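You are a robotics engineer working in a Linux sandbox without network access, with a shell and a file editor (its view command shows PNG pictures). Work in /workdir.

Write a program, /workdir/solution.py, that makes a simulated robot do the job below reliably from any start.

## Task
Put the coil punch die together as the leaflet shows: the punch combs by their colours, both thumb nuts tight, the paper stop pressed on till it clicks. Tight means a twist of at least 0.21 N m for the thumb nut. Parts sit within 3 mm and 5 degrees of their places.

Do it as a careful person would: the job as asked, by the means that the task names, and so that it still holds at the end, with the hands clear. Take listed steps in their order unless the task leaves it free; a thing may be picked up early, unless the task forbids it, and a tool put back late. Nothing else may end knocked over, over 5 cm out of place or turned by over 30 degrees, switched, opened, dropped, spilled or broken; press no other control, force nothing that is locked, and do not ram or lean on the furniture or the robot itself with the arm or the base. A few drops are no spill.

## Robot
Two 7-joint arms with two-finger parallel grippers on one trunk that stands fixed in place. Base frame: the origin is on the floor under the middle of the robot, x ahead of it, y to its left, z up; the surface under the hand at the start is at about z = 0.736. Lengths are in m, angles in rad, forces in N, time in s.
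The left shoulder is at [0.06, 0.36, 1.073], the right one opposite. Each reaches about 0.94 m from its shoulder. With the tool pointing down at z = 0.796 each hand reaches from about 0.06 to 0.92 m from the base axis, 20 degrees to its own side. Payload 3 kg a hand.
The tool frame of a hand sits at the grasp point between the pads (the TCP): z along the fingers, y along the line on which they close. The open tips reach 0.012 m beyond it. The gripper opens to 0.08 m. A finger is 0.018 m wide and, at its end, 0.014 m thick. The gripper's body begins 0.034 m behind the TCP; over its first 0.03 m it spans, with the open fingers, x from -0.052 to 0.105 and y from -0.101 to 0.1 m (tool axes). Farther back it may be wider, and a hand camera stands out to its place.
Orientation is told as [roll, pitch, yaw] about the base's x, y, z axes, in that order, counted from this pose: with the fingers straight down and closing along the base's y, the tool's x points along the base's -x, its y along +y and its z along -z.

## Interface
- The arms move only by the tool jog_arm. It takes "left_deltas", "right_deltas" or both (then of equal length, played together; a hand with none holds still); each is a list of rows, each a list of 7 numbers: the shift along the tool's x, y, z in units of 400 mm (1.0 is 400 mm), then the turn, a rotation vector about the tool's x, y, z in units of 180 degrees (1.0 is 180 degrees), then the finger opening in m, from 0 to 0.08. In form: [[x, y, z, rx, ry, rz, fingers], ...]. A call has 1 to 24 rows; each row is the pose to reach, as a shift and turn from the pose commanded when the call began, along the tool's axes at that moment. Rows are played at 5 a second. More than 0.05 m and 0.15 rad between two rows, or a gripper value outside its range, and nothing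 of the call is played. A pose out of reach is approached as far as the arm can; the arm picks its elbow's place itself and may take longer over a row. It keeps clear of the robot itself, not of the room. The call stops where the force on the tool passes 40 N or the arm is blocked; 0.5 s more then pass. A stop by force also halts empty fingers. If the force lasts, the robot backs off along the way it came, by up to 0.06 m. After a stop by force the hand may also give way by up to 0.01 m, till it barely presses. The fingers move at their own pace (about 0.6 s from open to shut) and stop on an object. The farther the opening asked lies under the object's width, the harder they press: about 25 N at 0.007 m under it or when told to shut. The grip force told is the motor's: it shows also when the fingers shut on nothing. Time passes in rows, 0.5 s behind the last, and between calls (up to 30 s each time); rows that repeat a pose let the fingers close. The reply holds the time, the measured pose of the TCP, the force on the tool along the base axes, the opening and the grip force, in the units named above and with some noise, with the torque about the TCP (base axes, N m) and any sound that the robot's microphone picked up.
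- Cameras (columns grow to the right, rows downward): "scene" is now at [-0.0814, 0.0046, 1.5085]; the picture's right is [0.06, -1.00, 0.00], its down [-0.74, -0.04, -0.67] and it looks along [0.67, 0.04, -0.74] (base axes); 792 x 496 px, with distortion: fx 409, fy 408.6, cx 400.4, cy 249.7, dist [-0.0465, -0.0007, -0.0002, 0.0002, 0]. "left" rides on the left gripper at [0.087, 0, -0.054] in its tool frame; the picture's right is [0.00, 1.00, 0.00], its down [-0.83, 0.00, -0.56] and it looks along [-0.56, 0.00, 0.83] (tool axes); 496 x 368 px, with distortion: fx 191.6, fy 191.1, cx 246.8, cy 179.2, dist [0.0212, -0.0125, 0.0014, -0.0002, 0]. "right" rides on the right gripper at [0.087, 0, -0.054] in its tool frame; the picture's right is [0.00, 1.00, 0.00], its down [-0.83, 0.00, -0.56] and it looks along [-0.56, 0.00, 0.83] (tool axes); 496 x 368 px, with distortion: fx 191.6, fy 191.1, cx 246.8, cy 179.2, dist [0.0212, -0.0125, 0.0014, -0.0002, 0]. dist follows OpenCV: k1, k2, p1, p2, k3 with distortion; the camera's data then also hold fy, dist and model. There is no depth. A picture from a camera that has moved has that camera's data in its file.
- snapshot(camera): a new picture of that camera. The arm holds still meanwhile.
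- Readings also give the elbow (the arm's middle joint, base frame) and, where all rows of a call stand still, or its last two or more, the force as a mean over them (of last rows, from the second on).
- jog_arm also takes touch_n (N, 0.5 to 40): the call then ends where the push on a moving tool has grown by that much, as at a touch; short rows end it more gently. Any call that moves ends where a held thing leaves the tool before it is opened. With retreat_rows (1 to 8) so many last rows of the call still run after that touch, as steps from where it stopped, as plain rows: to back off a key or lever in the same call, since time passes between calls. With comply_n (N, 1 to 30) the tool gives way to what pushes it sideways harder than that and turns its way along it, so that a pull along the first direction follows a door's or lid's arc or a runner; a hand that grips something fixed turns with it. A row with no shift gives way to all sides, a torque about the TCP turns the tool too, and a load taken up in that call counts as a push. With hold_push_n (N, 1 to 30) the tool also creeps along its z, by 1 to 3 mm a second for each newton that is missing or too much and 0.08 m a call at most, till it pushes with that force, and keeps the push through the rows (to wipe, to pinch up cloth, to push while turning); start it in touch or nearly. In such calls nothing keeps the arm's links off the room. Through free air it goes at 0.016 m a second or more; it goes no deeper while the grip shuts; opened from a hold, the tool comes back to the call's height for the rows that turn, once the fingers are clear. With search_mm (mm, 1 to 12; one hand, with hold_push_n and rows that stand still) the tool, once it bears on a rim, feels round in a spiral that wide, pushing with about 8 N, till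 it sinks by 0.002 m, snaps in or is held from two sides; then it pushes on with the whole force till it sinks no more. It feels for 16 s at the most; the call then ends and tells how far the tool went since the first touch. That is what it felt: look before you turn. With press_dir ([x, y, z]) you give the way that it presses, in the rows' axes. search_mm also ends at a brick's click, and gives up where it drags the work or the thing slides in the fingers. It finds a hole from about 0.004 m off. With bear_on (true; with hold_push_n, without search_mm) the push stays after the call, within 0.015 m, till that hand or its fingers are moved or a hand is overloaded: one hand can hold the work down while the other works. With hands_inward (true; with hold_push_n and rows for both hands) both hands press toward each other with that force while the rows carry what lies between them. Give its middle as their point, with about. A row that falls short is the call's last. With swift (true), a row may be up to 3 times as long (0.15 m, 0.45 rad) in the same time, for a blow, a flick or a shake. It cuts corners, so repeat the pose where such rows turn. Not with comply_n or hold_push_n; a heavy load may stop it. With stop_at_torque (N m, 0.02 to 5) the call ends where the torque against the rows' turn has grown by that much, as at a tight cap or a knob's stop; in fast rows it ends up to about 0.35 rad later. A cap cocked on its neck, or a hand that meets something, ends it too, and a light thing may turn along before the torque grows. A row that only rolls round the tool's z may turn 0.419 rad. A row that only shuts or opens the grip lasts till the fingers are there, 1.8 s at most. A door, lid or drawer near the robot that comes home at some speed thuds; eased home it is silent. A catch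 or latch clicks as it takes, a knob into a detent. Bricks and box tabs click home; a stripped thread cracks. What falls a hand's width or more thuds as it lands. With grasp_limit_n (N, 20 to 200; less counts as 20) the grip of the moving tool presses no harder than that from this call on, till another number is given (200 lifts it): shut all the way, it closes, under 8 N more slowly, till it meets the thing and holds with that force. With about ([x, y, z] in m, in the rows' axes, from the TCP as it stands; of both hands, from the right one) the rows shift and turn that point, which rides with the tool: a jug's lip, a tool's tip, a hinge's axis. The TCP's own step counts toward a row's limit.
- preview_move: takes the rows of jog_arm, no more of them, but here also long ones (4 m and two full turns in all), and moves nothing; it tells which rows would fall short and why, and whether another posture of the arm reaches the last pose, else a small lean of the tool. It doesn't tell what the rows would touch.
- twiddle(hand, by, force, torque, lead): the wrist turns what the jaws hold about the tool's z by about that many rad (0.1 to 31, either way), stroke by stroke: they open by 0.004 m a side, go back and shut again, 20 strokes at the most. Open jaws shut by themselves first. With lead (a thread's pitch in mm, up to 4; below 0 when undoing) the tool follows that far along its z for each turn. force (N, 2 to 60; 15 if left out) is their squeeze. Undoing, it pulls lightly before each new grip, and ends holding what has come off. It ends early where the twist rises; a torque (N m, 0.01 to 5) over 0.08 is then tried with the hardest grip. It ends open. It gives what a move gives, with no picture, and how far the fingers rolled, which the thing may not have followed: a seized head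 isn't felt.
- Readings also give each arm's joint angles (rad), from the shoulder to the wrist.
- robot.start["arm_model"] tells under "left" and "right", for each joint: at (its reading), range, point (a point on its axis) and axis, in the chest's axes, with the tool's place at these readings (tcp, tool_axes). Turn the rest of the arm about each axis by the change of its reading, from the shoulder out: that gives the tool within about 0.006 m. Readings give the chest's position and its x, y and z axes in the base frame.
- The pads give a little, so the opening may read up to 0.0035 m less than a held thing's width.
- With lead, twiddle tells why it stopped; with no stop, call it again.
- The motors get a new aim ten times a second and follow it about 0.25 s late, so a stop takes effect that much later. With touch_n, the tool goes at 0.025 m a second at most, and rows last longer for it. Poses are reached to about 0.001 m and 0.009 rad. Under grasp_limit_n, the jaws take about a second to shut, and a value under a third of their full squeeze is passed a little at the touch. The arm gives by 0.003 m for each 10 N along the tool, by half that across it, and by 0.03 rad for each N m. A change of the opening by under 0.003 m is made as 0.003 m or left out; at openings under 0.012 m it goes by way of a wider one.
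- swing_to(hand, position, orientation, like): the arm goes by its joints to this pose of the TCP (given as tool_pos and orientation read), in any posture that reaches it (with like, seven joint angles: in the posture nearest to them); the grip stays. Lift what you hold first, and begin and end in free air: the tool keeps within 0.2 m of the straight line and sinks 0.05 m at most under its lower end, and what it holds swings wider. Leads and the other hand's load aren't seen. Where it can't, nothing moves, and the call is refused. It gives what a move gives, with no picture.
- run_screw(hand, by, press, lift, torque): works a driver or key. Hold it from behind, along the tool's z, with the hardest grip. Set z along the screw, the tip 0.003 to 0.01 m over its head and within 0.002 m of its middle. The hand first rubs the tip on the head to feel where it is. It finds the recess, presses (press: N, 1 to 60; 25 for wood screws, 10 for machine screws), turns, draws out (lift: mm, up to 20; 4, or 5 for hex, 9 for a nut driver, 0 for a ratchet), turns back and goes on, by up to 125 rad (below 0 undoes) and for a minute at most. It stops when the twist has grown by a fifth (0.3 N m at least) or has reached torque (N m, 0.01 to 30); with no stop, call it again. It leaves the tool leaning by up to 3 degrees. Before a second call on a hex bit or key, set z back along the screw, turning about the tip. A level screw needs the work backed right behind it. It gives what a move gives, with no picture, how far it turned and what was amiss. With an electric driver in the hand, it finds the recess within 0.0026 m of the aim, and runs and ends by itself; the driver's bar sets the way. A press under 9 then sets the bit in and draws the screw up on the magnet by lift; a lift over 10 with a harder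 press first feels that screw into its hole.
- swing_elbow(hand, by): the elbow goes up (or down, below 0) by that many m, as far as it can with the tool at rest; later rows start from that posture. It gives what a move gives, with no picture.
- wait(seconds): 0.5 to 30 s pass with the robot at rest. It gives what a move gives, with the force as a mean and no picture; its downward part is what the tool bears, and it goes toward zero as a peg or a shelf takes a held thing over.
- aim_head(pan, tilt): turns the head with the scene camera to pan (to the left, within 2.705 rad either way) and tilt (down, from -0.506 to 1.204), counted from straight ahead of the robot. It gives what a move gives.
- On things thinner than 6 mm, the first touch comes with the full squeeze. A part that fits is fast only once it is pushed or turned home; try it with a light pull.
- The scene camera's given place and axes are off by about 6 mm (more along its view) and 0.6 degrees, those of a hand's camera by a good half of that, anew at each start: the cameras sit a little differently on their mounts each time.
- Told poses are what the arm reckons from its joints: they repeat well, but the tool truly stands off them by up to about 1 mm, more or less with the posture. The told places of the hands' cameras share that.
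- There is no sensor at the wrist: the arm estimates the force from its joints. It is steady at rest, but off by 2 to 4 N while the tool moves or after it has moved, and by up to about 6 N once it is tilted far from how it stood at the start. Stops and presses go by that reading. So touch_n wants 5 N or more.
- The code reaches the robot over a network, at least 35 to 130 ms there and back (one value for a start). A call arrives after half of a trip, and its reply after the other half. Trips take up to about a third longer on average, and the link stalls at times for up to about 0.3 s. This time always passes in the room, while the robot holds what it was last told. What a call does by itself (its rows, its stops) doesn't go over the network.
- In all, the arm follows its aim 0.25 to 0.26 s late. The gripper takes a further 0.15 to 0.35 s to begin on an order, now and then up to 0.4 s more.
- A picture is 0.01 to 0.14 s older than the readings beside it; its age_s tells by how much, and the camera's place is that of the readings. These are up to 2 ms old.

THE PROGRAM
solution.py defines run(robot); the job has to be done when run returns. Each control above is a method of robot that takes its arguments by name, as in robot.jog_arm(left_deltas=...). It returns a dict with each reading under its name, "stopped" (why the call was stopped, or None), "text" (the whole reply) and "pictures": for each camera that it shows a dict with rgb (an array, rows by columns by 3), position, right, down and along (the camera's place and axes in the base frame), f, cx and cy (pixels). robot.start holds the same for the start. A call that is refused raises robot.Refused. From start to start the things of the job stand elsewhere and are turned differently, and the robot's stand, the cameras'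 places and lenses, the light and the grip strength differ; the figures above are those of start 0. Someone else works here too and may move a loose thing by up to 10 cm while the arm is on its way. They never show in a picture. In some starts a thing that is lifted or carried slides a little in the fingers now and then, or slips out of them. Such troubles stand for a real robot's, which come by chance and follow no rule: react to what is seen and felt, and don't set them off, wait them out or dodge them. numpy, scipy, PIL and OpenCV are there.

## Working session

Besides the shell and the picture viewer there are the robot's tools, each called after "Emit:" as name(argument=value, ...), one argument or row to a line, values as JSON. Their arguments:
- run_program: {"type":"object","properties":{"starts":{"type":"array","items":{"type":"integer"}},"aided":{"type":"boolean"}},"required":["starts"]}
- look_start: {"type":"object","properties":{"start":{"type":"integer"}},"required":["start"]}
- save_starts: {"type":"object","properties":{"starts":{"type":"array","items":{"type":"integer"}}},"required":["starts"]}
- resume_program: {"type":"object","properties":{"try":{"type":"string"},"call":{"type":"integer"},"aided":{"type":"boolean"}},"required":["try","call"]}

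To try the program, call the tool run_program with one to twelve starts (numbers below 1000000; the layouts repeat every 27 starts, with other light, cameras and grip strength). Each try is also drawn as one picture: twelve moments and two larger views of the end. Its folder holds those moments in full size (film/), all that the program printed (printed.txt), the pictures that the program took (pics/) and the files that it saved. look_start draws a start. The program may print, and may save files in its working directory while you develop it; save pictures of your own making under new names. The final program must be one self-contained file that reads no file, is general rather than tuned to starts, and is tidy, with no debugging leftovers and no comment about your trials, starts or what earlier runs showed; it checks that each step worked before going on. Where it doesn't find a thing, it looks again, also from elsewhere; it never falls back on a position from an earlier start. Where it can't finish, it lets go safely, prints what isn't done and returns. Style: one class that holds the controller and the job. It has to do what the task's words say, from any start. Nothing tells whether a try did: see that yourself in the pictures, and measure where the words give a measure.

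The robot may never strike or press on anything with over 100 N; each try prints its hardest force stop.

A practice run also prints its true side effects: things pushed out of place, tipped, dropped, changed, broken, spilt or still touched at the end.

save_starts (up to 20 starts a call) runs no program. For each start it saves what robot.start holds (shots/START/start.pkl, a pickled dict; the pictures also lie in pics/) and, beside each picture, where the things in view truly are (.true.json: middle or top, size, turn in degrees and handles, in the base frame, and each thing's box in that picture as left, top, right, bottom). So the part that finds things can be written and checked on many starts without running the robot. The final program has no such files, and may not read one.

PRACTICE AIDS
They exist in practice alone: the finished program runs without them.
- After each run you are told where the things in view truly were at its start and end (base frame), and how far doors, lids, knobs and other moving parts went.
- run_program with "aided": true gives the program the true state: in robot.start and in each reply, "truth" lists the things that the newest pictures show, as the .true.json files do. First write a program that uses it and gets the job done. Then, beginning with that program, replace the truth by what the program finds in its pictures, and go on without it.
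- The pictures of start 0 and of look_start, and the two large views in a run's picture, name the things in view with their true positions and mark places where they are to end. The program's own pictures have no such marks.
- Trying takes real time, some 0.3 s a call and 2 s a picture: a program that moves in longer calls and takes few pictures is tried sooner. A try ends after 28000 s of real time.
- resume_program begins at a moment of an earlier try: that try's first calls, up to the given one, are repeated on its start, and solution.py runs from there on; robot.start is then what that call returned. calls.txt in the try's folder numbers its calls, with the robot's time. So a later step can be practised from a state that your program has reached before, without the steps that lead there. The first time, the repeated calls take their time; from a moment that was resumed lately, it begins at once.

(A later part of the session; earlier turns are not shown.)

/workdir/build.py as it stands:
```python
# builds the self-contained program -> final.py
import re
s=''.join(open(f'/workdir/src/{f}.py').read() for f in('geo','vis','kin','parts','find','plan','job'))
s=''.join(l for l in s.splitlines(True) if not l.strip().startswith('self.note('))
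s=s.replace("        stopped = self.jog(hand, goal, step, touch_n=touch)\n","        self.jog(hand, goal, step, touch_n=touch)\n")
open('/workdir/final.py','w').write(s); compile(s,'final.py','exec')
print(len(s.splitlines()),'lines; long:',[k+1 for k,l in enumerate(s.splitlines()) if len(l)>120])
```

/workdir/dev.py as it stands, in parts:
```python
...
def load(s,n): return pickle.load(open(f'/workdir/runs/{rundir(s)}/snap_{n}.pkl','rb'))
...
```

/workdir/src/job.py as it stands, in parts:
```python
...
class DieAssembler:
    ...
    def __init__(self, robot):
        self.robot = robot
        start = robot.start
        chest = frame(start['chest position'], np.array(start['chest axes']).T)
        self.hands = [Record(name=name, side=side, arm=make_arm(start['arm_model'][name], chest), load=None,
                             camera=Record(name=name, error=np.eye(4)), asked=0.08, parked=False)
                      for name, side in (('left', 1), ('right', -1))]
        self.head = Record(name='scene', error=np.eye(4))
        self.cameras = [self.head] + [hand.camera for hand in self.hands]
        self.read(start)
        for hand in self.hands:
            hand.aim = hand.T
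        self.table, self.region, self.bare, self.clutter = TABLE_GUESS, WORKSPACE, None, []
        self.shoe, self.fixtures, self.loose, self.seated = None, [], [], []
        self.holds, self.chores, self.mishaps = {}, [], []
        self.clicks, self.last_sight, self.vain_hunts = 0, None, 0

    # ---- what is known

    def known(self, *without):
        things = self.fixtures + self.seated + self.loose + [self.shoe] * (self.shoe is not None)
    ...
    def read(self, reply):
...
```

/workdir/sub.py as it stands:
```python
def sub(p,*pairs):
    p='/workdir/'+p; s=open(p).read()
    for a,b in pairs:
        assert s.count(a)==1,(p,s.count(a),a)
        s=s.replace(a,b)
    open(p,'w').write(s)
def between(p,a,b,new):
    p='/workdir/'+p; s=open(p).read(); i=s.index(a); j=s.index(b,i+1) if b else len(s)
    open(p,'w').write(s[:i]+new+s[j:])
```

Emit:
run_program(
  starts=[114,130,132,104,107,110,125,108],
  aided=true,
)

```text
start 114: the program crashed; ended at 0 s after 0 calls; force stops 0; side effects: none; picture: runs/029_start114/film.png
truly, at the start (base frame, m): die shoe middle [0.779, -0.048, 0.805], turned -9.0 degrees; chip pan middle [0.588, 0.077, 0.758], turned 104.0 degrees; die plate middle [0.706, 0.26, 0.776], turned -95.0 degrees; guide plate middle [0.817, 0.254, 0.777], turned -96.0 degrees; top bar middle [0.933, 0.314, 0.76], turned -88.0 degrees; punch comb middle [0.868, -0.183, 0.769], turned 135.0 degrees; punch comb middle [0.833, -0.322, 0.767], turned 177.0 degrees; punch comb middle [0.833, -0.388, 0.767], turned -67.0 degrees; punch comb middle [0.875, -0.373, 0.77], turned 51.0 degrees; punch comb middle [0.758, -0.288, 0.767], turned 73.0 degrees; spacer ring middle [0.736, -0.213, 0.772], turned -95.0 degrees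; pillar sleeve middle [0.659, -0.455, 0.76], turned -6.0 degrees; spacer ring middle [0.7, -0.319, 0.762], turned -78.0 degrees; pillar sleeve middle [0.635, -0.206, 0.769], turned 27.0 degrees; thumb nut middle [0.682, -0.252, 0.768], turned -96.0 degrees; thumb nut middle [0.754, -0.396, 0.768], turned -137.0 degrees
truly, at the end (base frame, m): die shoe middle [0.779, -0.048, 0.805], turned -9.0 degrees; chip pan middle [0.588, 0.077, 0.758], turned 104.0 degrees; die plate middle [0.706, 0.26, 0.776], turned -95.0 degrees; guide plate middle [0.817, 0.254, 0.777], turned -96.0 degrees; top bar middle [0.933, 0.314, 0.76], turned -88.0 degrees; punch comb middle [0.868, -0.183, 0.769], turned 135.0 degrees; punch comb middle [0.833, -0.322, 0.767], turned 177.0 degrees; punch comb middle [0.833, -0.388, 0.767], turned -67.0 degrees; punch comb middle [0.875, -0.373, 0.77], turned 51.0 degrees; punch comb middle [0.758, -0.288, 0.767], turned 73.0 degrees; spacer ring middle [0.736, -0.213, 0.772], turned -95.0 degrees; pillar sleeve middle [0.659, -0.455, 0.76], turned -6.0 degrees; spacer ring middle [0.7, -0.319, 0.762], turned -78.0 degrees; pillar sleeve middle [0.635, -0.206, 0.769], turned 27.0 degrees; thumb nut middle [0.682, -0.252, 0.768], turned -96.0 degrees; thumb nut middle [0.754, -0.396, 0.768], turned -137.0 degrees
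Traceback (most recent call last):
  File "solution.py", line 3, in run
    Dev(robot).assemble()
    ~~~^^^^^^^
  File "<string>", line 25, in __init__
  File "/workdir/src/job.py", line 30, in __init__
    self.read(start)
    ~~~~~~~~~^^^^^^^
  File "/workdir/src/job.py", line 76, in read
    self.clicks += any(word in reply['text'].partition('heard:')[2] for word in ('snap', 'click'))
    ^^^^^^^^^^^
AttributeError: 'Dev' object has no attribute 'clicks'

start 130: the program crashed; ended at 0 s after 0 calls; force stops 0; side effects: none; picture: runs/029_start130/film.png
truly, at the start (base frame, m): die shoe middle [0.735, 0.156, 0.797], turned -86.0 degrees; chip pan middle [0.553, 0.118, 0.749], turned -97.0 degrees; die plate middle [0.573, 0.436, 0.767], turned -83.0 degrees; guide plate middle [0.483, 0.473, 0.746], turned 78.0 degrees; top bar middle [0.792, 0.482, 0.755], turned 16.0 degrees; punch comb middle [0.727, -0.008, 0.758], turned -41.0 degrees; punch comb middle [0.76, -0.122, 0.777], turned -87.0 degrees; punch comb middle [0.846, -0.269, 0.763], turned 59.0 degrees; punch comb middle [0.816, -0.19, 0.762], turned -68.0 degrees; punch comb middle [0.795, -0.08, 0.758], turned -69.0 degrees; spacer ring middle [0.675, -0.031, 0.763], turned -87.0 degrees; pillar sleeve middle [0.836, 0.114, 0.751], turned 13.0 degrees; spacer ring middle [0.636, -0.134, 0.753], turned -97.0 degrees; pillar sleeve middle [0.51, 0.227, 0.751], turned -154.0 degrees; thumb nut middle [0.616, -0.077, 0.759], turned -99.0 degrees; thumb nut middle [0.618, -0.21, 0.759], turned -54.0 degrees
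truly, at the end (base frame, m): die shoe middle [0.735, 0.156, 0.797], turned -86.0 degrees; chip pan middle [0.553, 0.118, 0.749], turned -97.0 degrees; die plate middle [0.573, 0.436, 0.767], turned -83.0 degrees; guide plate middle [0.483, 0.473, 0.746], turned 78.0 degrees; top bar middle [0.792, 0.482, 0.755], turned 16.0 degrees; punch comb middle [0.727, -0.008, 0.758], turned -41.0 degrees; punch comb middle [0.76, -0.122, 0.777], turned -87.0 degrees; punch comb middle [0.846, -0.269, 0.763], turned 59.0 degrees; punch comb middle [0.816, -0.19, 0.762], turned -68.0 degrees; punch comb middle [0.795, -0.08, 0.758], turned -69.0 degrees; spacer ring middle [0.675, -0.031, 0.763], turned -87.0 degrees; pillar sleeve middle [0.836, 0.114, 0.751], turned 13.0 degrees; spacer ring middle [0.636, -0.134, 0.753], turned -97.0 degrees; pillar sleeve middle [0.51, 0.227, 0.751], turned -154.0 degrees; thumb nut middle [0.616, -0.077, 0.759], turned -99.0 degrees; thumb nut middle [0.618, -0.21, 0.759], turned -54.0 degrees
Traceback (most recent call last):
  File "solution.py", line 3, in run
    Dev(robot).assemble()
    ~~~^^^^^^^
  File "<string>", line 25, in __init__
  File "/workdir/src/job.py", line 30, in __init__
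    self.read(start)
    ~~~~~~~~~^^^^^^^
  File "/workdir/src/job.py", line 76, in read
    self.clicks += any(word in reply['text'].partition('heard:')[2] for word in ('snap', 'click'))
    ^^^^^^^^^^^
AttributeError: 'Dev' object has no attribute 'clicks'

start 132: the program crashed; ended at 0 s after 0 calls; force stops 0; side effects: none; picture: runs/029_start132/film.png
truly, at the start (base frame, m): die shoe middle [0.665, 0.1, 0.789], turned -94.0 degrees; chip pan middle [0.517, 0.176, 0.742], turned 166.0 degrees; die plate middle [0.569, 0.417, 0.76], turned -97.0 degrees; guide plate middle [0.458, 0.36, 0.739], turned -107.0 degrees; top bar middle [0.794, 0.429, 0.747], turned -167.0 degrees; punch comb middle [0.75, -0.035, 0.753], turned 17.0 degrees; punch comb middle [0.683, -0.173, 0.751], turned -35.0 degrees; punch comb middle [0.671, -0.272, 0.751], turned -14.0 degrees; punch comb middle [0.722, -0.251, 0.755], turned 50.0 degrees; punch comb middle [0.723, -0.112, 0.753], turned -137.0 degrees; spacer ring middle [0.634, -0.099, 0.746], turned -77.0 degrees; pillar sleeve middle [0.498, 0.073, 0.743], turned -83.0 degrees; spacer ring middle [0.507, -0.124, 0.751], turned -82.0 degrees; pillar sleeve middle [0.389, -0.131, 0.743], turned 60.0 degrees; thumb nut middle [0.577, -0.204, 0.752], turned -110.0 degrees; thumb nut middle [0.59, -0.296, 0.746], turned -178.0 degrees
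truly, at the end (base frame, m): die shoe middle [0.665, 0.1, 0.789], turned -94.0 degrees; chip pan middle [0.517, 0.176, 0.742], turned 166.0 degrees; die plate middle [0.569, 0.417, 0.76], turned -97.0 degrees; guide plate middle [0.458, 0.36, 0.739], turned -107.0 degrees; top bar middle [0.794, 0.429, 0.747], turned -167.0 degrees; punch comb middle [0.75, -0.035, 0.753], turned 17.0 degrees; punch comb middle [0.683, -0.173, 0.751], turned -35.0 degrees; punch comb middle [0.671, -0.272, 0.751], turned -14.0 degrees; punch comb middle [0.722, -0.251, 0.755], turned 50.0 degrees; punch comb middle [0.723, -0.112, 0.753], turned -137.0 degrees; spacer ring middle [0.634, -0.099, 0.746], turned -77.0 degrees; pillar sleeve middle [0.498, 0.073, 0.743], turned -83.0 degrees; spacer ring middle [0.507, -0.124, 0.751], turned -82.0 degrees; pillar sleeve middle [0.389, -0.131, 0.743], turned 60.0 degrees; thumb nut middle [0.577, -0.204, 0.752], turned -110.0 degrees; thumb nut middle [0.59, -0.296, 0.746], turned -178.0 degrees
Traceback (most recent call last):
  File "solution.py", line 3, in run
    Dev(robot).assemble()
    ~~~^^^^^^^
  File "<string>", line 25, in __init__
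  File "/workdir/src/job.py", line 30, in __init__
    self.read(start)
    ~~~~~~~~~^^^^^^^
  File "/workdir/src/job.py", line 76, in read
    self.clicks += any(word in reply['text'].partition('heard:')[2] for word in ('snap', 'click'))
    ^^^^^^^^^^^
AttributeError: 'Dev' object has no attribute 'clicks'

start 104: the program crashed; ended at 0 s after 0 calls; force stops 0; side effects: none; picture: runs/029_start104/film.png
truly, at the start (base frame, m): die shoe middle [0.599, 0.034, 0.793], turned -88.0 degrees; chip pan middle [0.482, 0.007, 0.746], turned 96.0 degrees; die plate middle [0.537, 0.335, 0.764], turned -95.0 degrees; guide plate middle [0.448, 0.302, 0.743], turned -80.0 degrees; top bar middle [0.727, 0.147, 0.743], turned -105.0 degrees; punch comb middle [0.717, -0.155, 0.757], turned -71.0 degrees; punch comb middle [0.653, -0.214, 0.773], turned -162.0 degrees; punch comb middle [0.695, -0.326, 0.759], turned 101.0 degrees; punch comb middle [0.644, -0.263, 0.773], turned 14.0 degrees; punch comb middle [0.71, -0.198, 0.757], turned -50.0 degrees; spacer ring middle [0.523, -0.147, 0.75], turned -92.0 degrees; pillar sleeve middle [0.524, -0.293, 0.757], turned 32.0 degrees; spacer ring middle [0.479, -0.132, 0.756], turned -100.0 degrees; pillar sleeve middle [0.406, -0.077, 0.747], turned 9.0 degrees; thumb nut middle [0.577, -0.262, 0.756], turned -3.0 degrees; thumb nut middle [0.502, -0.224, 0.756], turned -10.0 degrees
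truly, at the end (base frame, m): die shoe middle [0.599, 0.034, 0.793], turned -88.0 degrees; chip pan middle [0.482, 0.007, 0.746], turned 96.0 degrees; die plate middle [0.537, 0.335, 0.764], turned -95.0 degrees; guide plate middle [0.448, 0.302, 0.743], turned -80.0 degrees; top bar middle [0.727, 0.147, 0.743], turned -105.0 degrees; punch comb middle [0.717, -0.155, 0.757], turned -71.0 degrees; punch comb middle [0.653, -0.214, 0.773], turned -162.0 degrees; punch comb middle [0.695, -0.326, 0.759], turned 101.0 degrees; punch comb middle [0.644, -0.263, 0.773], turned 14.0 degrees; punch comb middle [0.71, -0.198, 0.757], turned -50.0 degrees; spacer ring middle [0.523, -0.147, 0.75], turned -92.0 degrees; pillar sleeve middle [0.524, -0.293, 0.757], turned 32.0 degrees; spacer ring middle [0.479, -0.132, 0.756], turned -100.0 degrees; pillar sleeve middle [0.406, -0.077, 0.747], turned 9.0 degrees; thumb nut middle [0.577, -0.262, 0.756], turned -3.0 degrees; thumb nut middle [0.502, -0.224, 0.756], turned -10.0 degrees
Traceback (most recent call last):
  File "solution.py", line 3, in run
    Dev(robot).assemble()
    ~~~^^^^^^^
  File "<string>", line 25, in __init__
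  File "/workdir/src/job.py", line 30, in __init__
    self.read(start)
    ~~~~~~~~~^^^^^^^
  File "/workdir/src/job.py", line 76, in read
    self.clicks += any(word in reply['text'].partition('heard:')[2] for word in ('snap', 'click'))
    ^^^^^^^^^^^
AttributeError: 'Dev' object has no attribute 'clicks'

start 107: the program crashed; ended at 0 s after 0 calls; force stops 0; side effects: none; picture: runs/029_start107/film.png
truly, at the start (base frame, m): die shoe middle [0.644, -0.005, 0.799], turned -157.0 degrees; chip pan middle [0.477, 0.164, 0.752], turned 136.0 degrees; die plate middle [0.54, 0.323, 0.77], turned -87.0 degrees; guide plate middle [0.608, 0.319, 0.771], turned -91.0 degrees; top bar middle [0.726, 0.412, 0.759], turned 112.0 degrees; punch comb middle [0.757, -0.152, 0.763], turned -17.0 degrees; punch comb middle [0.768, -0.25, 0.764], turned 84.0 degrees; punch comb middle [0.73, -0.325, 0.765], turned -103.0 degrees; punch comb middle [0.716, -0.271, 0.76], turned 148.0 degrees; punch comb middle [0.679, -0.175, 0.78], turned 22.0 degrees; spacer ring middle [0.532, -0.172, 0.756], turned -96.0 degrees; pillar sleeve middle [0.764, -0.205, 0.753], turned 41.0 degrees; spacer ring middle [0.511, -0.219, 0.763], turned -72.0 degrees; pillar sleeve middle [0.479, -0.057, 0.753], turned 172.0 degrees; thumb nut middle [0.549, -0.305, 0.762], turned 81.0 degrees; thumb nut middle [0.645, -0.29, 0.762], turned 152.0 degrees
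truly, at the end (base frame, m): die shoe middle [0.644, -0.005, 0.799], turned -157.0 degrees; chip pan middle [0.477, 0.164, 0.752], turned 136.0 degrees; die plate middle [0.54, 0.323, 0.77], turned -87.0 degrees; guide plate middle [0.608, 0.319, 0.771], turned -91.0 degrees; top bar middle [0.726, 0.412, 0.759], turned 112.0 degrees; punch comb middle [0.757, -0.152, 0.763], turned -17.0 degrees; punch comb middle [0.768, -0.25, 0.764], turned 84.0 degrees; punch comb middle [0.73, -0.325, 0.765], turned -103.0 degrees; punch comb middle [0.716, -0.271, 0.76], turned 148.0 degrees; punch comb middle [0.679, -0.175, 0.78], turned 22.0 degrees; spacer ring middle [0.532, -0.172, 0.756], turned -96.0 degrees; pillar sleeve middle [0.764, -0.205, 0.753], turned 41.0 degrees; spacer ring middle [0.511, -0.219, 0.763], turned -72.0 degrees; pillar sleeve middle [0.479, -0.057, 0.753], turned 172.0 degrees; thumb nut middle [0.549, -0.305, 0.762], turned 81.0 degrees; thumb nut middle [0.645, -0.29, 0.762], turned 152.0 degrees
Traceback (most recent call last):
  File "solution.py", line 3, in run
    Dev(robot).assemble()
    ~~~^^^^^^^
  File "<string>", line 25, in __init__
  File "/workdir/src/job.py", line 30, in __init__
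    self.read(start)
    ~~~~~~~~~^^^^^^^
  File "/workdir/src/job.py", line 76, in read
    self.clicks += any(word in reply['text'].partition('heard:')[2] for word in ('snap', 'click'))
    ^^^^^^^^^^^
AttributeError: 'Dev' object has no attribute 'clicks'

start 110: the program crashed; ended at 0 s after 0 calls; force stops 0; side effects: none; picture: runs/029_start110/film.png
truly, at the start (base frame, m): die shoe middle [0.74, 0.168, 0.794], turned -124.0 degrees; chip pan middle [0.576, 0.197, 0.746], turned 109.0 degrees; die plate middle [0.618, 0.435, 0.764], turned -83.0 degrees; guide plate middle [0.696, 0.449, 0.765], turned -81.0 degrees; top bar middle [0.777, 0.454, 0.765], turned -83.0 degrees; punch comb middle [0.861, 0.009, 0.755], turned -38.0 degrees; punch comb middle [0.803, -0.077, 0.755], turned 28.0 degrees; punch comb middle [0.821, -0.196, 0.755], turned -177.0 degrees; punch comb middle [0.693, -0.071, 0.755], turned 93.0 degrees; punch comb middle [0.87, -0.078, 0.755], turned 117.0 degrees; spacer ring middle [0.748, -0.022, 0.76], turned -83.0 degrees; pillar sleeve middle [0.687, 0.033, 0.748], turned 12.0 degrees; spacer ring middle [0.75, -0.131, 0.75], turned -77.0 degrees; pillar sleeve middle [0.572, 0.057, 0.748], turned 163.0 degrees; thumb nut middle [0.684, -0.172, 0.756], turned -120.0 degrees; thumb nut middle [0.744, -0.229, 0.756], turned 166.0 degrees
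truly, at the end (base frame, m): die shoe middle [0.74, 0.168, 0.794], turned -124.0 degrees; chip pan middle [0.576, 0.197, 0.746], turned 109.0 degrees; die plate middle [0.618, 0.435, 0.764], turned -83.0 degrees; guide plate middle [0.696, 0.449, 0.765], turned -81.0 degrees; top bar middle [0.777, 0.454, 0.765], turned -83.0 degrees; punch comb middle [0.861, 0.009, 0.755], turned -38.0 degrees; punch comb middle [0.803, -0.077, 0.755], turned 28.0 degrees; punch comb middle [0.821, -0.196, 0.755], turned -177.0 degrees; punch comb middle [0.693, -0.071, 0.755], turned 93.0 degrees; punch comb middle [0.87, -0.078, 0.755], turned 117.0 degrees; spacer ring middle [0.748, -0.022, 0.76], turned -83.0 degrees; pillar sleeve middle [0.687, 0.033, 0.748], turned 12.0 degrees; spacer ring middle [0.75, -0.131, 0.75], turned -77.0 degrees; pillar sleeve middle [0.572, 0.057, 0.748], turned 163.0 degrees; thumb nut middle [0.684, -0.172, 0.756], turned -120.0 degrees; thumb nut middle [0.744, -0.229, 0.756], turned 166.0 degrees
Traceback (most recent call last):
  File "solution.py", line 3, in run
    Dev(robot).assemble()
    ~~~^^^^^^^
  File "<string>", line 25, in __init__
  File "/workdir/src/job.py", line 30, in __init__
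    self.read(start)
    ~~~~~~~~~^^^^^^^
  File "/workdir/src/job.py", line 76, in read
    self.clicks += any(word in reply['text'].partition('heard:')[2] for word in ('snap', 'click'))
    ^^^^^^^^^^^
AttributeError: 'Dev' object has no attribute 'clicks'

start 125: the program crashed; ended at 0 s after 0 calls; force stops 0; side effects: none; picture: runs/029_start125/film.png
truly, at the start (base frame, m): die shoe middle [0.671, 0.082, 0.797], turned -151.0 degrees; chip pan middle [0.491, -0.028, 0.749], turned 89.0 degrees; die plate middle [0.572, 0.336, 0.767], turned -90.0 degrees; guide plate middle [0.499, 0.28, 0.746], turned -91.0 degrees; top bar middle [0.732, 0.337, 0.768], turned -90.0 degrees; punch comb middle [0.788, -0.129, 0.761], turned -160.0 degrees; punch comb middle [0.701, -0.15, 0.758], turned -176.0 degrees; punch comb middle [0.689, -0.291, 0.758], turned -66.0 degrees; punch comb middle [0.731, -0.276, 0.777], turned -90.0 degrees; punch comb middle [0.805, -0.184, 0.761], turned -121.0 degrees; spacer ring middle [0.649, -0.154, 0.753], turned -96.0 degrees; pillar sleeve middle [0.598, -0.386, 0.751], turned 1.0 degrees; spacer ring middle [0.579, -0.139, 0.759], turned -116.0 degrees; pillar sleeve middle [0.832, -0.255, 0.751], turned 105.0 degrees; thumb nut middle [0.599, -0.197, 0.759], turned -112.0 degrees; thumb nut middle [0.612, -0.295, 0.759], turned 77.0 degrees
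truly, at the end (base frame, m): die shoe middle [0.671, 0.082, 0.797], turned -151.0 degrees; chip pan middle [0.491, -0.028, 0.749], turned 89.0 degrees; die plate middle [0.572, 0.336, 0.767], turned -90.0 degrees; guide plate middle [0.499, 0.28, 0.746], turned -91.0 degrees; top bar middle [0.732, 0.337, 0.768], turned -90.0 degrees; punch comb middle [0.788, -0.129, 0.761], turned -160.0 degrees; punch comb middle [0.701, -0.15, 0.758], turned -176.0 degrees; punch comb middle [0.689, -0.291, 0.758], turned -66.0 degrees; punch comb middle [0.731, -0.276, 0.777], turned -90.0 degrees; punch comb middle [0.805, -0.184, 0.761], turned -121.0 degrees; spacer ring middle [0.649, -0.154, 0.753], turned -96.0 degrees; pillar sleeve middle [0.598, -0.386, 0.751], turned 1.0 degrees; spacer ring middle [0.579, -0.139, 0.759], turned -116.0 degrees; pillar sleeve middle [0.832, -0.255, 0.751], turned 105.0 degrees; thumb nut middle [0.599, -0.197, 0.759], turned -112.0 degrees; thumb nut middle [0.612, -0.295, 0.759], turned 77.0 degrees
Traceback (most recent call last):
  File "solution.py", line 3, in run
    Dev(robot).assemble()
    ~~~^^^^^^^
  File "<string>", line 25, in __init__
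  File "/workdir/src/job.py", line 30, in __init__
    self.read(start)
    ~~~~~~~~~^^^^^^^
  File "/workdir/src/job.py", line 76, in read
    self.clicks += any(word in reply['text'].partition('heard:')[2] for word in ('snap', 'click'))
    ^^^^^^^^^^^
AttributeError: 'Dev' object has no attribute 'clicks'

start 108: the program crashed; ended at 0 s after 0 calls; force stops 0; side effects: none; picture: runs/029_start108/film.png
truly, at the start (base frame, m): die shoe middle [0.639, -0.027, 0.792], turned -2.0 degrees; chip pan middle [0.654, 0.091, 0.745], turned -29.0 degrees; die plate middle [0.566, 0.336, 0.763], turned -96.0 degrees; guide plate middle [0.489, 0.344, 0.747], turned -84.0 degrees; top bar middle [0.702, 0.174, 0.742], turned 168.0 degrees; punch comb middle [0.635, -0.146, 0.754], turned -36.0 degrees; punch comb middle [0.665, -0.241, 0.772], turned -96.0 degrees; punch comb middle [0.584, -0.342, 0.755], turned 29.0 degrees; punch comb middle [0.61, -0.28, 0.754], turned -175.0 degrees; punch comb middle [0.634, -0.184, 0.754], turned 97.0 degrees; spacer ring middle [0.565, -0.135, 0.749], turned -84.0 degrees; pillar sleeve middle [0.506, -0.21, 0.756], turned 66.0 degrees; spacer ring middle [0.568, -0.212, 0.749], turned -96.0 degrees; pillar sleeve middle [0.792, -0.329, 0.746], turned 1.0 degrees; thumb nut middle [0.561, -0.259, 0.755], turned -78.0 degrees; thumb nut middle [0.494, -0.293, 0.755], turned -155.0 degrees
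truly, at the end (base frame, m): die shoe middle [0.639, -0.027, 0.792], turned -2.0 degrees; chip pan middle [0.654, 0.091, 0.745], turned -29.0 degrees; die plate middle [0.566, 0.336, 0.763], turned -96.0 degrees; guide plate middle [0.489, 0.344, 0.747], turned -84.0 degrees; top bar middle [0.702, 0.174, 0.742], turned 168.0 degrees; punch comb middle [0.635, -0.146, 0.754], turned -36.0 degrees; punch comb middle [0.665, -0.241, 0.772], turned -96.0 degrees; punch comb middle [0.584, -0.342, 0.755], turned 29.0 degrees; punch comb middle [0.61, -0.28, 0.754], turned -175.0 degrees; punch comb middle [0.634, -0.184, 0.754], turned 97.0 degrees; spacer ring middle [0.565, -0.135, 0.749], turned -84.0 degrees; pillar sleeve middle [0.506, -0.21, 0.756], turned 66.0 degrees; spacer ring middle [0.568, -0.212, 0.749], turned -96.0 degrees; pillar sleeve middle [0.792, -0.329, 0.746], turned 1.0 degrees; thumb nut middle [0.561, -0.259, 0.755], turned -78.0 degrees; thumb nut middle [0.494, -0.293, 0.755], turned -155.0 degrees
Traceback (most recent call last):
  File "solution.py", line 3, in run
    Dev(robot).assemble()
    ~~~^^^^^^^
  File "<string>", line 25, in __init__
  File "/workdir/src/job.py", line 30, in __init__
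    self.read(start)
    ~~~~~~~~~^^^^^^^
  File "/workdir/src/job.py", line 76, in read
    self.clicks += any(word in reply['text'].partition('heard:')[2] for word in ('snap', 'click'))
    ^^^^^^^^^^^
AttributeError: 'Dev' object has no attribute 'clicks'
```

```bash
cd /workdir && export OMP_NUM_THREADS=1 && python - <<'E'
from sub import *
sub('src/job.py',
("""        self.read(start)
        for hand in self.hands:
            hand.aim = hand.T
""",""),
("""self.vain_hunts = 0, None, 0
""","""self.vain_hunts = 0, None, 0
        self.read(start)
        for hand in self.hands:
            hand.aim = hand.T
"""))
E
cat >> build.py <<'E'
import pickle,types,ast,builtins
g={}; exec(compile(s,'final.py','exec'),g)
d=g['DieAssembler'](types.SimpleNamespace(start=pickle.load(open('/workdir/shots/0/start.pkl','rb'))))
tree=ast.parse(s)
print('unknown attrs',{n.attr for n in ast.walk(tree) if isinstance(n,ast.Attribute) and isinstance(n.value,ast.Name) and n.value.id=='self' and not hasattr(d,n.attr)})
loads=[n.id for n in ast.walk(tree) if isinstance(n,ast.Name) and isinstance(n.ctx,ast.Load)]+[n.attr for n in ast.walk(tree) if isinstance(n,ast.Attribute) and isinstance(n.ctx,ast.Load)]
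print('unused',[k for k in list(g)+list(vars(g['DieAssembler']))+list(vars(d)) if k not in loads and k[:2]!='__' and k!='run'])
for f in [n for n in tree.body+[m for c in tree.body if isinstance(c,ast.ClassDef) for m in c.body] if isinstance(n,ast.FunctionDef)]:
    W=list(ast.walk(f)); st={n.id for n in W if isinstance(n,ast.Name) and isinstance(n.ctx,ast.Store)}|{n.arg for n in W if isinstance(n,ast.arg)}|{n.name for n in W[1:] if isinstance(n,(ast.FunctionDef,ast.ExceptHandler)) and n.name}
    ld={n.id for n in W if isinstance(n,ast.Name) and isinstance(n.ctx,ast.Load)}
    a,b=ld-st-set(g)-set(dir(builtins)),st-ld-{'_'}
    if a or b: print(f.name,'undefined',a,'unused',b)
E
python build.py; rm -rf runs/029_*; df -h /workdir | tail -1
```

```text
2290 lines; long: [450, 467, 640, 710, 802, 949, 1157, 1160, 1769, 1872]
unknown attrs set()
unused []
anchor undefined set() unused {'self'}
riding_points undefined set() unused {'self'}
bring_within_reach undefined set() unused {'setback'}
fill undefined set() unused {'setback'}
/dev/vda        252G  6.8G   75G   9% /
```

Emit:
run_program(
  starts=[114,130,132,104,107,110,125,108],
  aided=true,
)

```text
start 114: the program ran to its end; ended at 2402 s after 1296 calls; force stops 0; side effects: none; picture: runs/030_start114/film.png
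truly, at the start (base frame, m): die shoe middle [0.779, -0.048, 0.805], turned -9.0 degrees; chip pan middle [0.588, 0.077, 0.758], turned 104.0 degrees; die plate middle [0.706, 0.26, 0.776], turned -95.0 degrees; guide plate middle [0.817, 0.254, 0.777], turned -96.0 degrees; top bar middle [0.933, 0.314, 0.76], turned -88.0 degrees; punch comb middle [0.868, -0.183, 0.769], turned 135.0 degrees; punch comb middle [0.833, -0.322, 0.767], turned 177.0 degrees; punch comb middle [0.833, -0.388, 0.767], turned -67.0 degrees; punch comb middle [0.875, -0.373, 0.77], turned 51.0 degrees; punch comb middle [0.758, -0.288, 0.767], turned 73.0 degrees; spacer ring middle [0.736, -0.213, 0.772], turned -95.0 degrees; pillar sleeve middle [0.659, -0.455, 0.76], turned -6.0 degrees; spacer ring middle [0.7, -0.319, 0.762], turned -78.0 degrees; pillar sleeve middle [0.635, -0.206, 0.769], turned 27.0 degrees; thumb nut middle [0.682, -0.252, 0.768], turned -96.0 degrees; thumb nut middle [0.754, -0.396, 0.768], turned -137.0 degrees
truly, at the end (base frame, m): die shoe middle [0.691, -0.046, 0.805], turned 7.0 degrees; die plate middle [0.689, -0.034, 0.79], turned -174.0 degrees; guide plate middle [0.689, -0.034, 0.807], turned 7.0 degrees; top bar middle [0.69, -0.034, 0.84], turned 7.0 degrees; pillar sleeve middle [0.605, -0.044, 0.823], turned 66.0 degrees; thumb nut middle [0.605, -0.044, 0.855], turned -109.0 degrees; thumb nut middle [0.774, -0.024, 0.855], turned -150.0 degrees; paper stop middle [0.622, -0.085, 0.785], turned 146.0 degrees
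The die is put together.

start 130: the program ran to its end; ended at 1985 s after 1058 calls; force stops 0; side effects: none; picture: runs/030_start130/film.png
truly, at the start (base frame, m): die shoe middle [0.735, 0.156, 0.797], turned -86.0 degrees; chip pan middle [0.553, 0.118, 0.749], turned -97.0 degrees; die plate middle [0.573, 0.436, 0.767], turned -83.0 degrees; guide plate middle [0.483, 0.473, 0.746], turned 78.0 degrees; top bar middle [0.792, 0.482, 0.755], turned 16.0 degrees; punch comb middle [0.727, -0.008, 0.758], turned -41.0 degrees; punch comb middle [0.76, -0.122, 0.777], turned -87.0 degrees; punch comb middle [0.846, -0.269, 0.763], turned 59.0 degrees; punch comb middle [0.816, -0.19, 0.762], turned -68.0 degrees; punch comb middle [0.795, -0.08, 0.758], turned -69.0 degrees; spacer ring middle [0.675, -0.031, 0.763], turned -87.0 degrees; pillar sleeve middle [0.836, 0.114, 0.751], turned 13.0 degrees; spacer ring middle [0.636, -0.134, 0.753], turned -97.0 degrees; pillar sleeve middle [0.51, 0.227, 0.751], turned -154.0 degrees; thumb nut middle [0.616, -0.077, 0.759], turned -99.0 degrees; thumb nut middle [0.618, -0.21, 0.759], turned -54.0 degrees
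truly, at the end (base frame, m): die shoe middle [0.734, 0.156, 0.797], turned -86.0 degrees; chip pan middle [0.745, 0.158, 0.765], turned -86.0 degrees; die plate middle [0.746, 0.156, 0.781], turned -86.0 degrees; guide plate middle [0.746, 0.157, 0.798], turned 94.0 degrees; top bar middle [0.747, 0.157, 0.831], turned -86.0 degrees; punch comb middle [0.743, 0.206, 0.804], turned 94.0 degrees; punch comb middle [0.748, 0.132, 0.803], turned -86.0 degrees; punch comb middle [0.746, 0.156, 0.802], turned 94.0 degrees; punch comb middle [0.744, 0.181, 0.803], turned -86.0 degrees; punch comb middle [0.749, 0.107, 0.804], turned 94.0 degrees; spacer ring middle [0.74, 0.241, 0.789], turned -42.0 degrees; pillar sleeve middle [0.752, 0.072, 0.815], turned 125.0 degrees; pillar sleeve middle [0.74, 0.242, 0.815], turned -134.0 degrees; thumb nut middle [0.74, 0.242, 0.846], turned -44.0 degrees; thumb nut middle [0.752, 0.072, 0.846], turned -86.0 degrees; paper stop middle [0.698, 0.226, 0.776], turned -167.0 degrees
The die is put together.

start 132: the program ran to its end; ended at 1531 s after 784 calls; force stops 0; side effects: none; picture: runs/030_start132/film.png
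truly, at the start (base frame, m): die shoe middle [0.665, 0.1, 0.789], turned -94.0 degrees; chip pan middle [0.517, 0.176, 0.742], turned 166.0 degrees; die plate middle [0.569, 0.417, 0.76], turned -97.0 degrees; guide plate middle [0.458, 0.36, 0.739], turned -107.0 degrees; top bar middle [0.794, 0.429, 0.747], turned -167.0 degrees; punch comb middle [0.75, -0.035, 0.753], turned 17.0 degrees; punch comb middle [0.683, -0.173, 0.751], turned -35.0 degrees; punch comb middle [0.671, -0.272, 0.751], turned -14.0 degrees; punch comb middle [0.722, -0.251, 0.755], turned 50.0 degrees; punch comb middle [0.723, -0.112, 0.753], turned -137.0 degrees; spacer ring middle [0.634, -0.099, 0.746], turned -77.0 degrees; pillar sleeve middle [0.498, 0.073, 0.743], turned -83.0 degrees; spacer ring middle [0.507, -0.124, 0.751], turned -82.0 degrees; pillar sleeve middle [0.389, -0.131, 0.743], turned 60.0 degrees; thumb nut middle [0.577, -0.204, 0.752], turned -110.0 degrees; thumb nut middle [0.59, -0.296, 0.746], turned -178.0 degrees
truly, at the end (base frame, m): die shoe middle [0.665, 0.1, 0.789], turned -94.0 degrees; chip pan middle [0.676, 0.099, 0.758], turned 86.0 degrees; die plate middle [0.676, 0.099, 0.774], turned -94.0 degrees; guide plate middle [0.677, 0.1, 0.791], turned -94.0 degrees; top bar middle [0.677, 0.099, 0.824], turned 86.0 degrees; punch comb middle [0.68, 0.149, 0.796], turned 86.0 degrees; punch comb middle [0.678, 0.124, 0.795], turned 86.0 degrees; punch comb middle [0.677, 0.099, 0.794], turned 86.0 degrees; punch comb middle [0.675, 0.075, 0.795], turned 86.0 degrees; punch comb middle [0.673, 0.05, 0.796], turned -94.0 degrees; spacer ring middle [0.682, 0.184, 0.782], turned -139.0 degrees; pillar sleeve middle [0.682, 0.184, 0.807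], turned -58.0 degrees; pillar sleeve middle [0.671, 0.015, 0.807], turned 17.0 degrees; thumb nut middle [0.682, 0.184, 0.839], turned -94.0 degrees; thumb nut middle [0.671, 0.015, 0.839], turned -162.0 degrees; paper stop middle [0.639, 0.175, 0.769], turned 161.0 degrees
The die is put together.

start 104: the program ran to its end; ended at 1466 s after 733 calls; force stops 0; side effects: none; picture: runs/030_start104/film.png
truly, at the start (base frame, m): die shoe middle [0.599, 0.034, 0.793], turned -88.0 degrees; chip pan middle [0.482, 0.007, 0.746], turned 96.0 degrees; die plate middle [0.537, 0.335, 0.764], turned -95.0 degrees; guide plate middle [0.448, 0.302, 0.743], turned -80.0 degrees; top bar middle [0.727, 0.147, 0.743], turned -105.0 degrees; punch comb middle [0.717, -0.155, 0.757], turned -71.0 degrees; punch comb middle [0.653, -0.214, 0.773], turned -162.0 degrees; punch comb middle [0.695, -0.326, 0.759], turned 101.0 degrees; punch comb middle [0.644, -0.263, 0.773], turned 14.0 degrees; punch comb middle [0.71, -0.198, 0.757], turned -50.0 degrees; spacer ring middle [0.523, -0.147, 0.75], turned -92.0 degrees; pillar sleeve middle [0.524, -0.293, 0.757], turned 32.0 degrees; spacer ring middle [0.479, -0.132, 0.756], turned -100.0 degrees; pillar sleeve middle [0.406, -0.077, 0.747], turned 9.0 degrees; thumb nut middle [0.577, -0.262, 0.756], turned -3.0 degrees; thumb nut middle [0.502, -0.224, 0.756], turned -10.0 degrees
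truly, at the end (base frame, m): die shoe middle [0.599, 0.034, 0.793], turned -88.0 degrees; chip pan middle [0.611, 0.035, 0.762], turned 92.0 degrees; die plate middle [0.611, 0.035, 0.778], turned -88.0 degrees; guide plate middle [0.611, 0.035, 0.795], turned -88.0 degrees; top bar middle [0.611, 0.034, 0.828], turned -89.0 degrees; punch comb middle [0.609, 0.085, 0.8], turned -88.0 degrees; punch comb middle [0.612, 0.01, 0.799], turned -88.0 degrees; punch comb middle [0.611, 0.035, 0.798], turned 92.0 degrees; punch comb middle [0.61, 0.06, 0.799], turned 91.0 degrees; punch comb middle [0.612, -0.014, 0.8], turned 92.0 degrees; spacer ring middle [0.609, 0.12, 0.786], turned -101.0 degrees; pillar sleeve middle [0.613, -0.051, 0.811], turned 33.0 degrees; pillar sleeve middle [0.609, 0.12, 0.811], turned 35.0 degrees; thumb nut middle [0.613, -0.051, 0.843], turned 5.0 degrees; thumb nut middle [0.608, 0.119, 0.843], turned -32.0 degrees; paper stop middle [0.566, 0.106, 0.773], turned -162.0 degrees
The die is put together.

start 107: the program ran to its end; ended at 1616 s after 850 calls; force stops 0; side effects: none; picture: runs/030_start107/film.png
truly, at the start (base frame, m): die shoe middle [0.644, -0.005, 0.799], turned -157.0 degrees; chip pan middle [0.477, 0.164, 0.752], turned 136.0 degrees; die plate middle [0.54, 0.323, 0.77], turned -87.0 degrees; guide plate middle [0.608, 0.319, 0.771], turned -91.0 degrees; top bar middle [0.726, 0.412, 0.759], turned 112.0 degrees; punch comb middle [0.757, -0.152, 0.763], turned -17.0 degrees; punch comb middle [0.768, -0.25, 0.764], turned 84.0 degrees; punch comb middle [0.73, -0.325, 0.765], turned -103.0 degrees; punch comb middle [0.716, -0.271, 0.76], turned 148.0 degrees; punch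 comb middle [0.679, -0.175, 0.78], turned 22.0 degrees; spacer ring middle [0.532, -0.172, 0.756], turned -96.0 degrees; pillar sleeve middle [0.764, -0.205, 0.753], turned 41.0 degrees; spacer ring middle [0.511, -0.219, 0.763], turned -72.0 degrees; pillar sleeve middle [0.479, -0.057, 0.753], turned 172.0 degrees; thumb nut middle [0.549, -0.305, 0.762], turned 81.0 degrees; thumb nut middle [0.645, -0.29, 0.762], turned 152.0 degrees
truly, at the end (base frame, m): die shoe middle [0.644, -0.005, 0.799], turned -157.0 degrees; chip pan middle [0.649, -0.015, 0.768], turned 23.0 degrees; die plate middle [0.649, -0.015, 0.784], turned -156.0 degrees; guide plate middle [0.649, -0.015, 0.801], turned -156.0 degrees; top bar middle [0.649, -0.015, 0.834], turned 24.0 degrees; pillar sleeve middle [0.57, -0.05, 0.817], turned 48.0 degrees; pillar sleeve middle [0.726, 0.018, 0.817], turned 164.0 degrees; thumb nut middle [0.571, -0.049, 0.849], turned 107.0 degrees; thumb nut middle [0.726, 0.018, 0.849], turned -148.0 degrees; paper stop middle [0.698, 0.053, 0.779], turned 121.0 degrees; binding disc middle [0.564, 0.616, 0.769], turned -91.0 degrees; binding disc middle [0.565, 0.662, 0.769], turned -91.0 degrees; binding disc middle [0.566, 0.708, 0.769], turned -91.0 degrees; binding disc middle [0.567, 0.754, 0.769], turned -91.0 degrees; binding disc middle [0.644, 0.637, 0.769], turned -91.0 degrees; binding disc middle [0.645, 0.683, 0.769], turned -91.0 degrees
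The die is put together.

start 110: the program ran to its end; ended at 2276 s after 1255 calls; force stops 0; side effects: none; picture: runs/030_start110/film.png
truly, at the start (base frame, m): die shoe middle [0.74, 0.168, 0.794], turned -124.0 degrees; chip pan middle [0.576, 0.197, 0.746], turned 109.0 degrees; die plate middle [0.618, 0.435, 0.764], turned -83.0 degrees; guide plate middle [0.696, 0.449, 0.765], turned -81.0 degrees; top bar middle [0.777, 0.454, 0.765], turned -83.0 degrees; punch comb middle [0.861, 0.009, 0.755], turned -38.0 degrees; punch comb middle [0.803, -0.077, 0.755], turned 28.0 degrees; punch comb middle [0.821, -0.196, 0.755], turned -177.0 degrees; punch comb middle [0.693, -0.071, 0.755], turned 93.0 degrees; punch comb middle [0.87, -0.078, 0.755], turned 117.0 degrees; spacer ring middle [0.748, -0.022, 0.76], turned -83.0 degrees; pillar sleeve middle [0.687, 0.033, 0.748], turned 12.0 degrees; spacer ring middle [0.75, -0.131, 0.75], turned -77.0 degrees; pillar sleeve middle [0.572, 0.057, 0.748], turned 163.0 degrees; thumb nut middle [0.684, -0.172, 0.756], turned -120.0 degrees; thumb nut middle [0.744, -0.229, 0.756], turned 166.0 degrees
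truly, at the end (base frame, m): die shoe middle [0.74, 0.168, 0.794], turned -124.0 degrees; chip pan middle [0.75, 0.162, 0.762], turned 56.0 degrees; die plate middle [0.75, 0.162, 0.778], turned -124.0 degrees; guide plate middle [0.75, 0.161, 0.795], turned -124.0 degrees; top bar middle [0.75, 0.161, 0.828], turned -124.0 degrees; punch comb middle [0.723, 0.12, 0.801], turned -124.0 degrees; pillar sleeve middle [0.702, 0.091, 0.812], turned 172.0 degrees; thumb nut middle [0.797, 0.232, 0.843], turned -154.0 degrees; thumb nut middle [0.702, 0.091, 0.843], turned 178.0 degrees; paper stop middle [0.755, 0.245, 0.773], turned 117.0 degrees; binding disc middle [0.613, 0.733, 0.763], turned -83.0 degrees; binding disc middle [0.607, 0.778, 0.763], turned -83.0 degrees
The die is put together.

start 125: the program ran to its end; ended at 1687 s after 868 calls; force stops 0; side effects: none; picture: runs/030_start125/film.png
truly, at the start (base frame, m): die shoe middle [0.671, 0.082, 0.797], turned -151.0 degrees; chip pan middle [0.491, -0.028, 0.749], turned 89.0 degrees; die plate middle [0.572, 0.336, 0.767], turned -90.0 degrees; guide plate middle [0.499, 0.28, 0.746], turned -91.0 degrees; top bar middle [0.732, 0.337, 0.768], turned -90.0 degrees; punch comb middle [0.788, -0.129, 0.761], turned -160.0 degrees; punch comb middle [0.701, -0.15, 0.758], turned -176.0 degrees; punch comb middle [0.689, -0.291, 0.758], turned -66.0 degrees; punch comb middle [0.731, -0.276, 0.777], turned -90.0 degrees; punch comb middle [0.805, -0.184, 0.761], turned -121.0 degrees; spacer ring middle [0.649, -0.154, 0.753], turned -96.0 degrees; pillar sleeve middle [0.598, -0.386, 0.751], turned 1.0 degrees; spacer ring middle [0.579, -0.139, 0.759], turned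 -116.0 degrees; pillar sleeve middle [0.832, -0.255, 0.751], turned 105.0 degrees; thumb nut middle [0.599, -0.197, 0.759], turned -112.0 degrees; thumb nut middle [0.612, -0.295, 0.759], turned 77.0 degrees
truly, at the end (base frame, m): die shoe middle [0.671, 0.082, 0.797], turned -151.0 degrees; chip pan middle [0.677, 0.072, 0.765], turned -152.0 degrees; die plate middle [0.676, 0.072, 0.781], turned -151.0 degrees; guide plate middle [0.677, 0.072, 0.798], turned -152.0 degrees; top bar middle [0.677, 0.072, 0.831], turned -151.0 degrees; punch comb middle [0.72, 0.096, 0.804], turned -151.0 degrees; punch comb middle [0.698, 0.084, 0.803], turned 28.0 degrees; punch comb middle [0.676, 0.072, 0.802], turned -151.0 degrees; punch comb middle [0.655, 0.06, 0.803], turned -151.0 degrees; punch comb middle [0.633, 0.048, 0.804], turned -152.0 degrees; spacer ring middle [0.751, 0.113, 0.789], turned -63.0 degrees; pillar sleeve middle [0.752, 0.113, 0.815], turned 119.0 degrees; spacer ring middle [0.603, 0.031, 0.789], turned -156.0 degrees; pillar sleeve middle [0.602, 0.031, 0.815], turned 110.0 degrees; thumb nut middle [0.751, 0.112, 0.846], turned -66.0 degrees; thumb nut middle [0.602, 0.031, 0.846], turned 73.0 degrees
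The die is put together.

start 108: the program ran to its end; ended at 1693 s after 852 calls; force stops 0; side effects: none; picture: runs/030_start108/film.png
truly, at the start (base frame, m): die shoe middle [0.639, -0.027, 0.792], turned -2.0 degrees; chip pan middle [0.654, 0.091, 0.745], turned -29.0 degrees; die plate middle [0.566, 0.336, 0.763], turned -96.0 degrees; guide plate middle [0.489, 0.344, 0.747], turned -84.0 degrees; top bar middle [0.702, 0.174, 0.742], turned 168.0 degrees; punch comb middle [0.635, -0.146, 0.754], turned -36.0 degrees; punch comb middle [0.665, -0.241, 0.772], turned -96.0 degrees; punch comb middle [0.584, -0.342, 0.755], turned 29.0 degrees; punch comb middle [0.61, -0.28, 0.754], turned -175.0 degrees; punch comb middle [0.634, -0.184, 0.754], turned 97.0 degrees; spacer ring middle [0.565, -0.135, 0.749], turned -84.0 degrees; pillar sleeve middle [0.506, -0.21, 0.756], turned 66.0 degrees; spacer ring middle [0.568, -0.212, 0.749], turned -96.0 degrees; pillar sleeve middle [0.792, -0.329, 0.746], turned 1.0 degrees; thumb nut middle [0.561, -0.259, 0.755], turned -78.0 degrees; thumb nut middle [0.494, -0.293, 0.755], turned -155.0 degrees
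truly, at the end (base frame, m): die shoe middle [0.639, -0.027, 0.792], turned -2.0 degrees; chip pan middle [0.64, -0.015, 0.761], turned -2.0 degrees; die plate middle [0.639, -0.015, 0.777], turned -2.0 degrees; guide plate middle [0.64, -0.015, 0.793], turned -2.0 degrees; top bar middle [0.64, -0.015, 0.826], turned 178.0 degrees; punch comb middle [0.689, -0.017, 0.799], turned 178.0 degrees; punch comb middle [0.664, -0.016, 0.798], turned 178.0 degrees; punch comb middle [0.64, -0.015, 0.797], turned 178.0 degrees; punch comb middle [0.615, -0.014, 0.798], turned 178.0 degrees; punch comb middle [0.59, -0.013, 0.799], turned -2.0 degrees; pillar sleeve middle [0.724, -0.018, 0.81], turned 32.0 degrees; pillar sleeve middle [0.554, -0.012, 0.81], turned 116.0 degrees; thumb nut middle [0.554, -0.012, 0.841], turned -45.0 degrees; thumb nut middle [0.724, -0.018, 0.841], turned -172.0 degrees; paper stop middle [0.565, -0.055, 0.772], turned -107.0 degrees; binding disc middle [0.624, 0.628, 0.762], turned -96.0 degrees
The die is put together.
```

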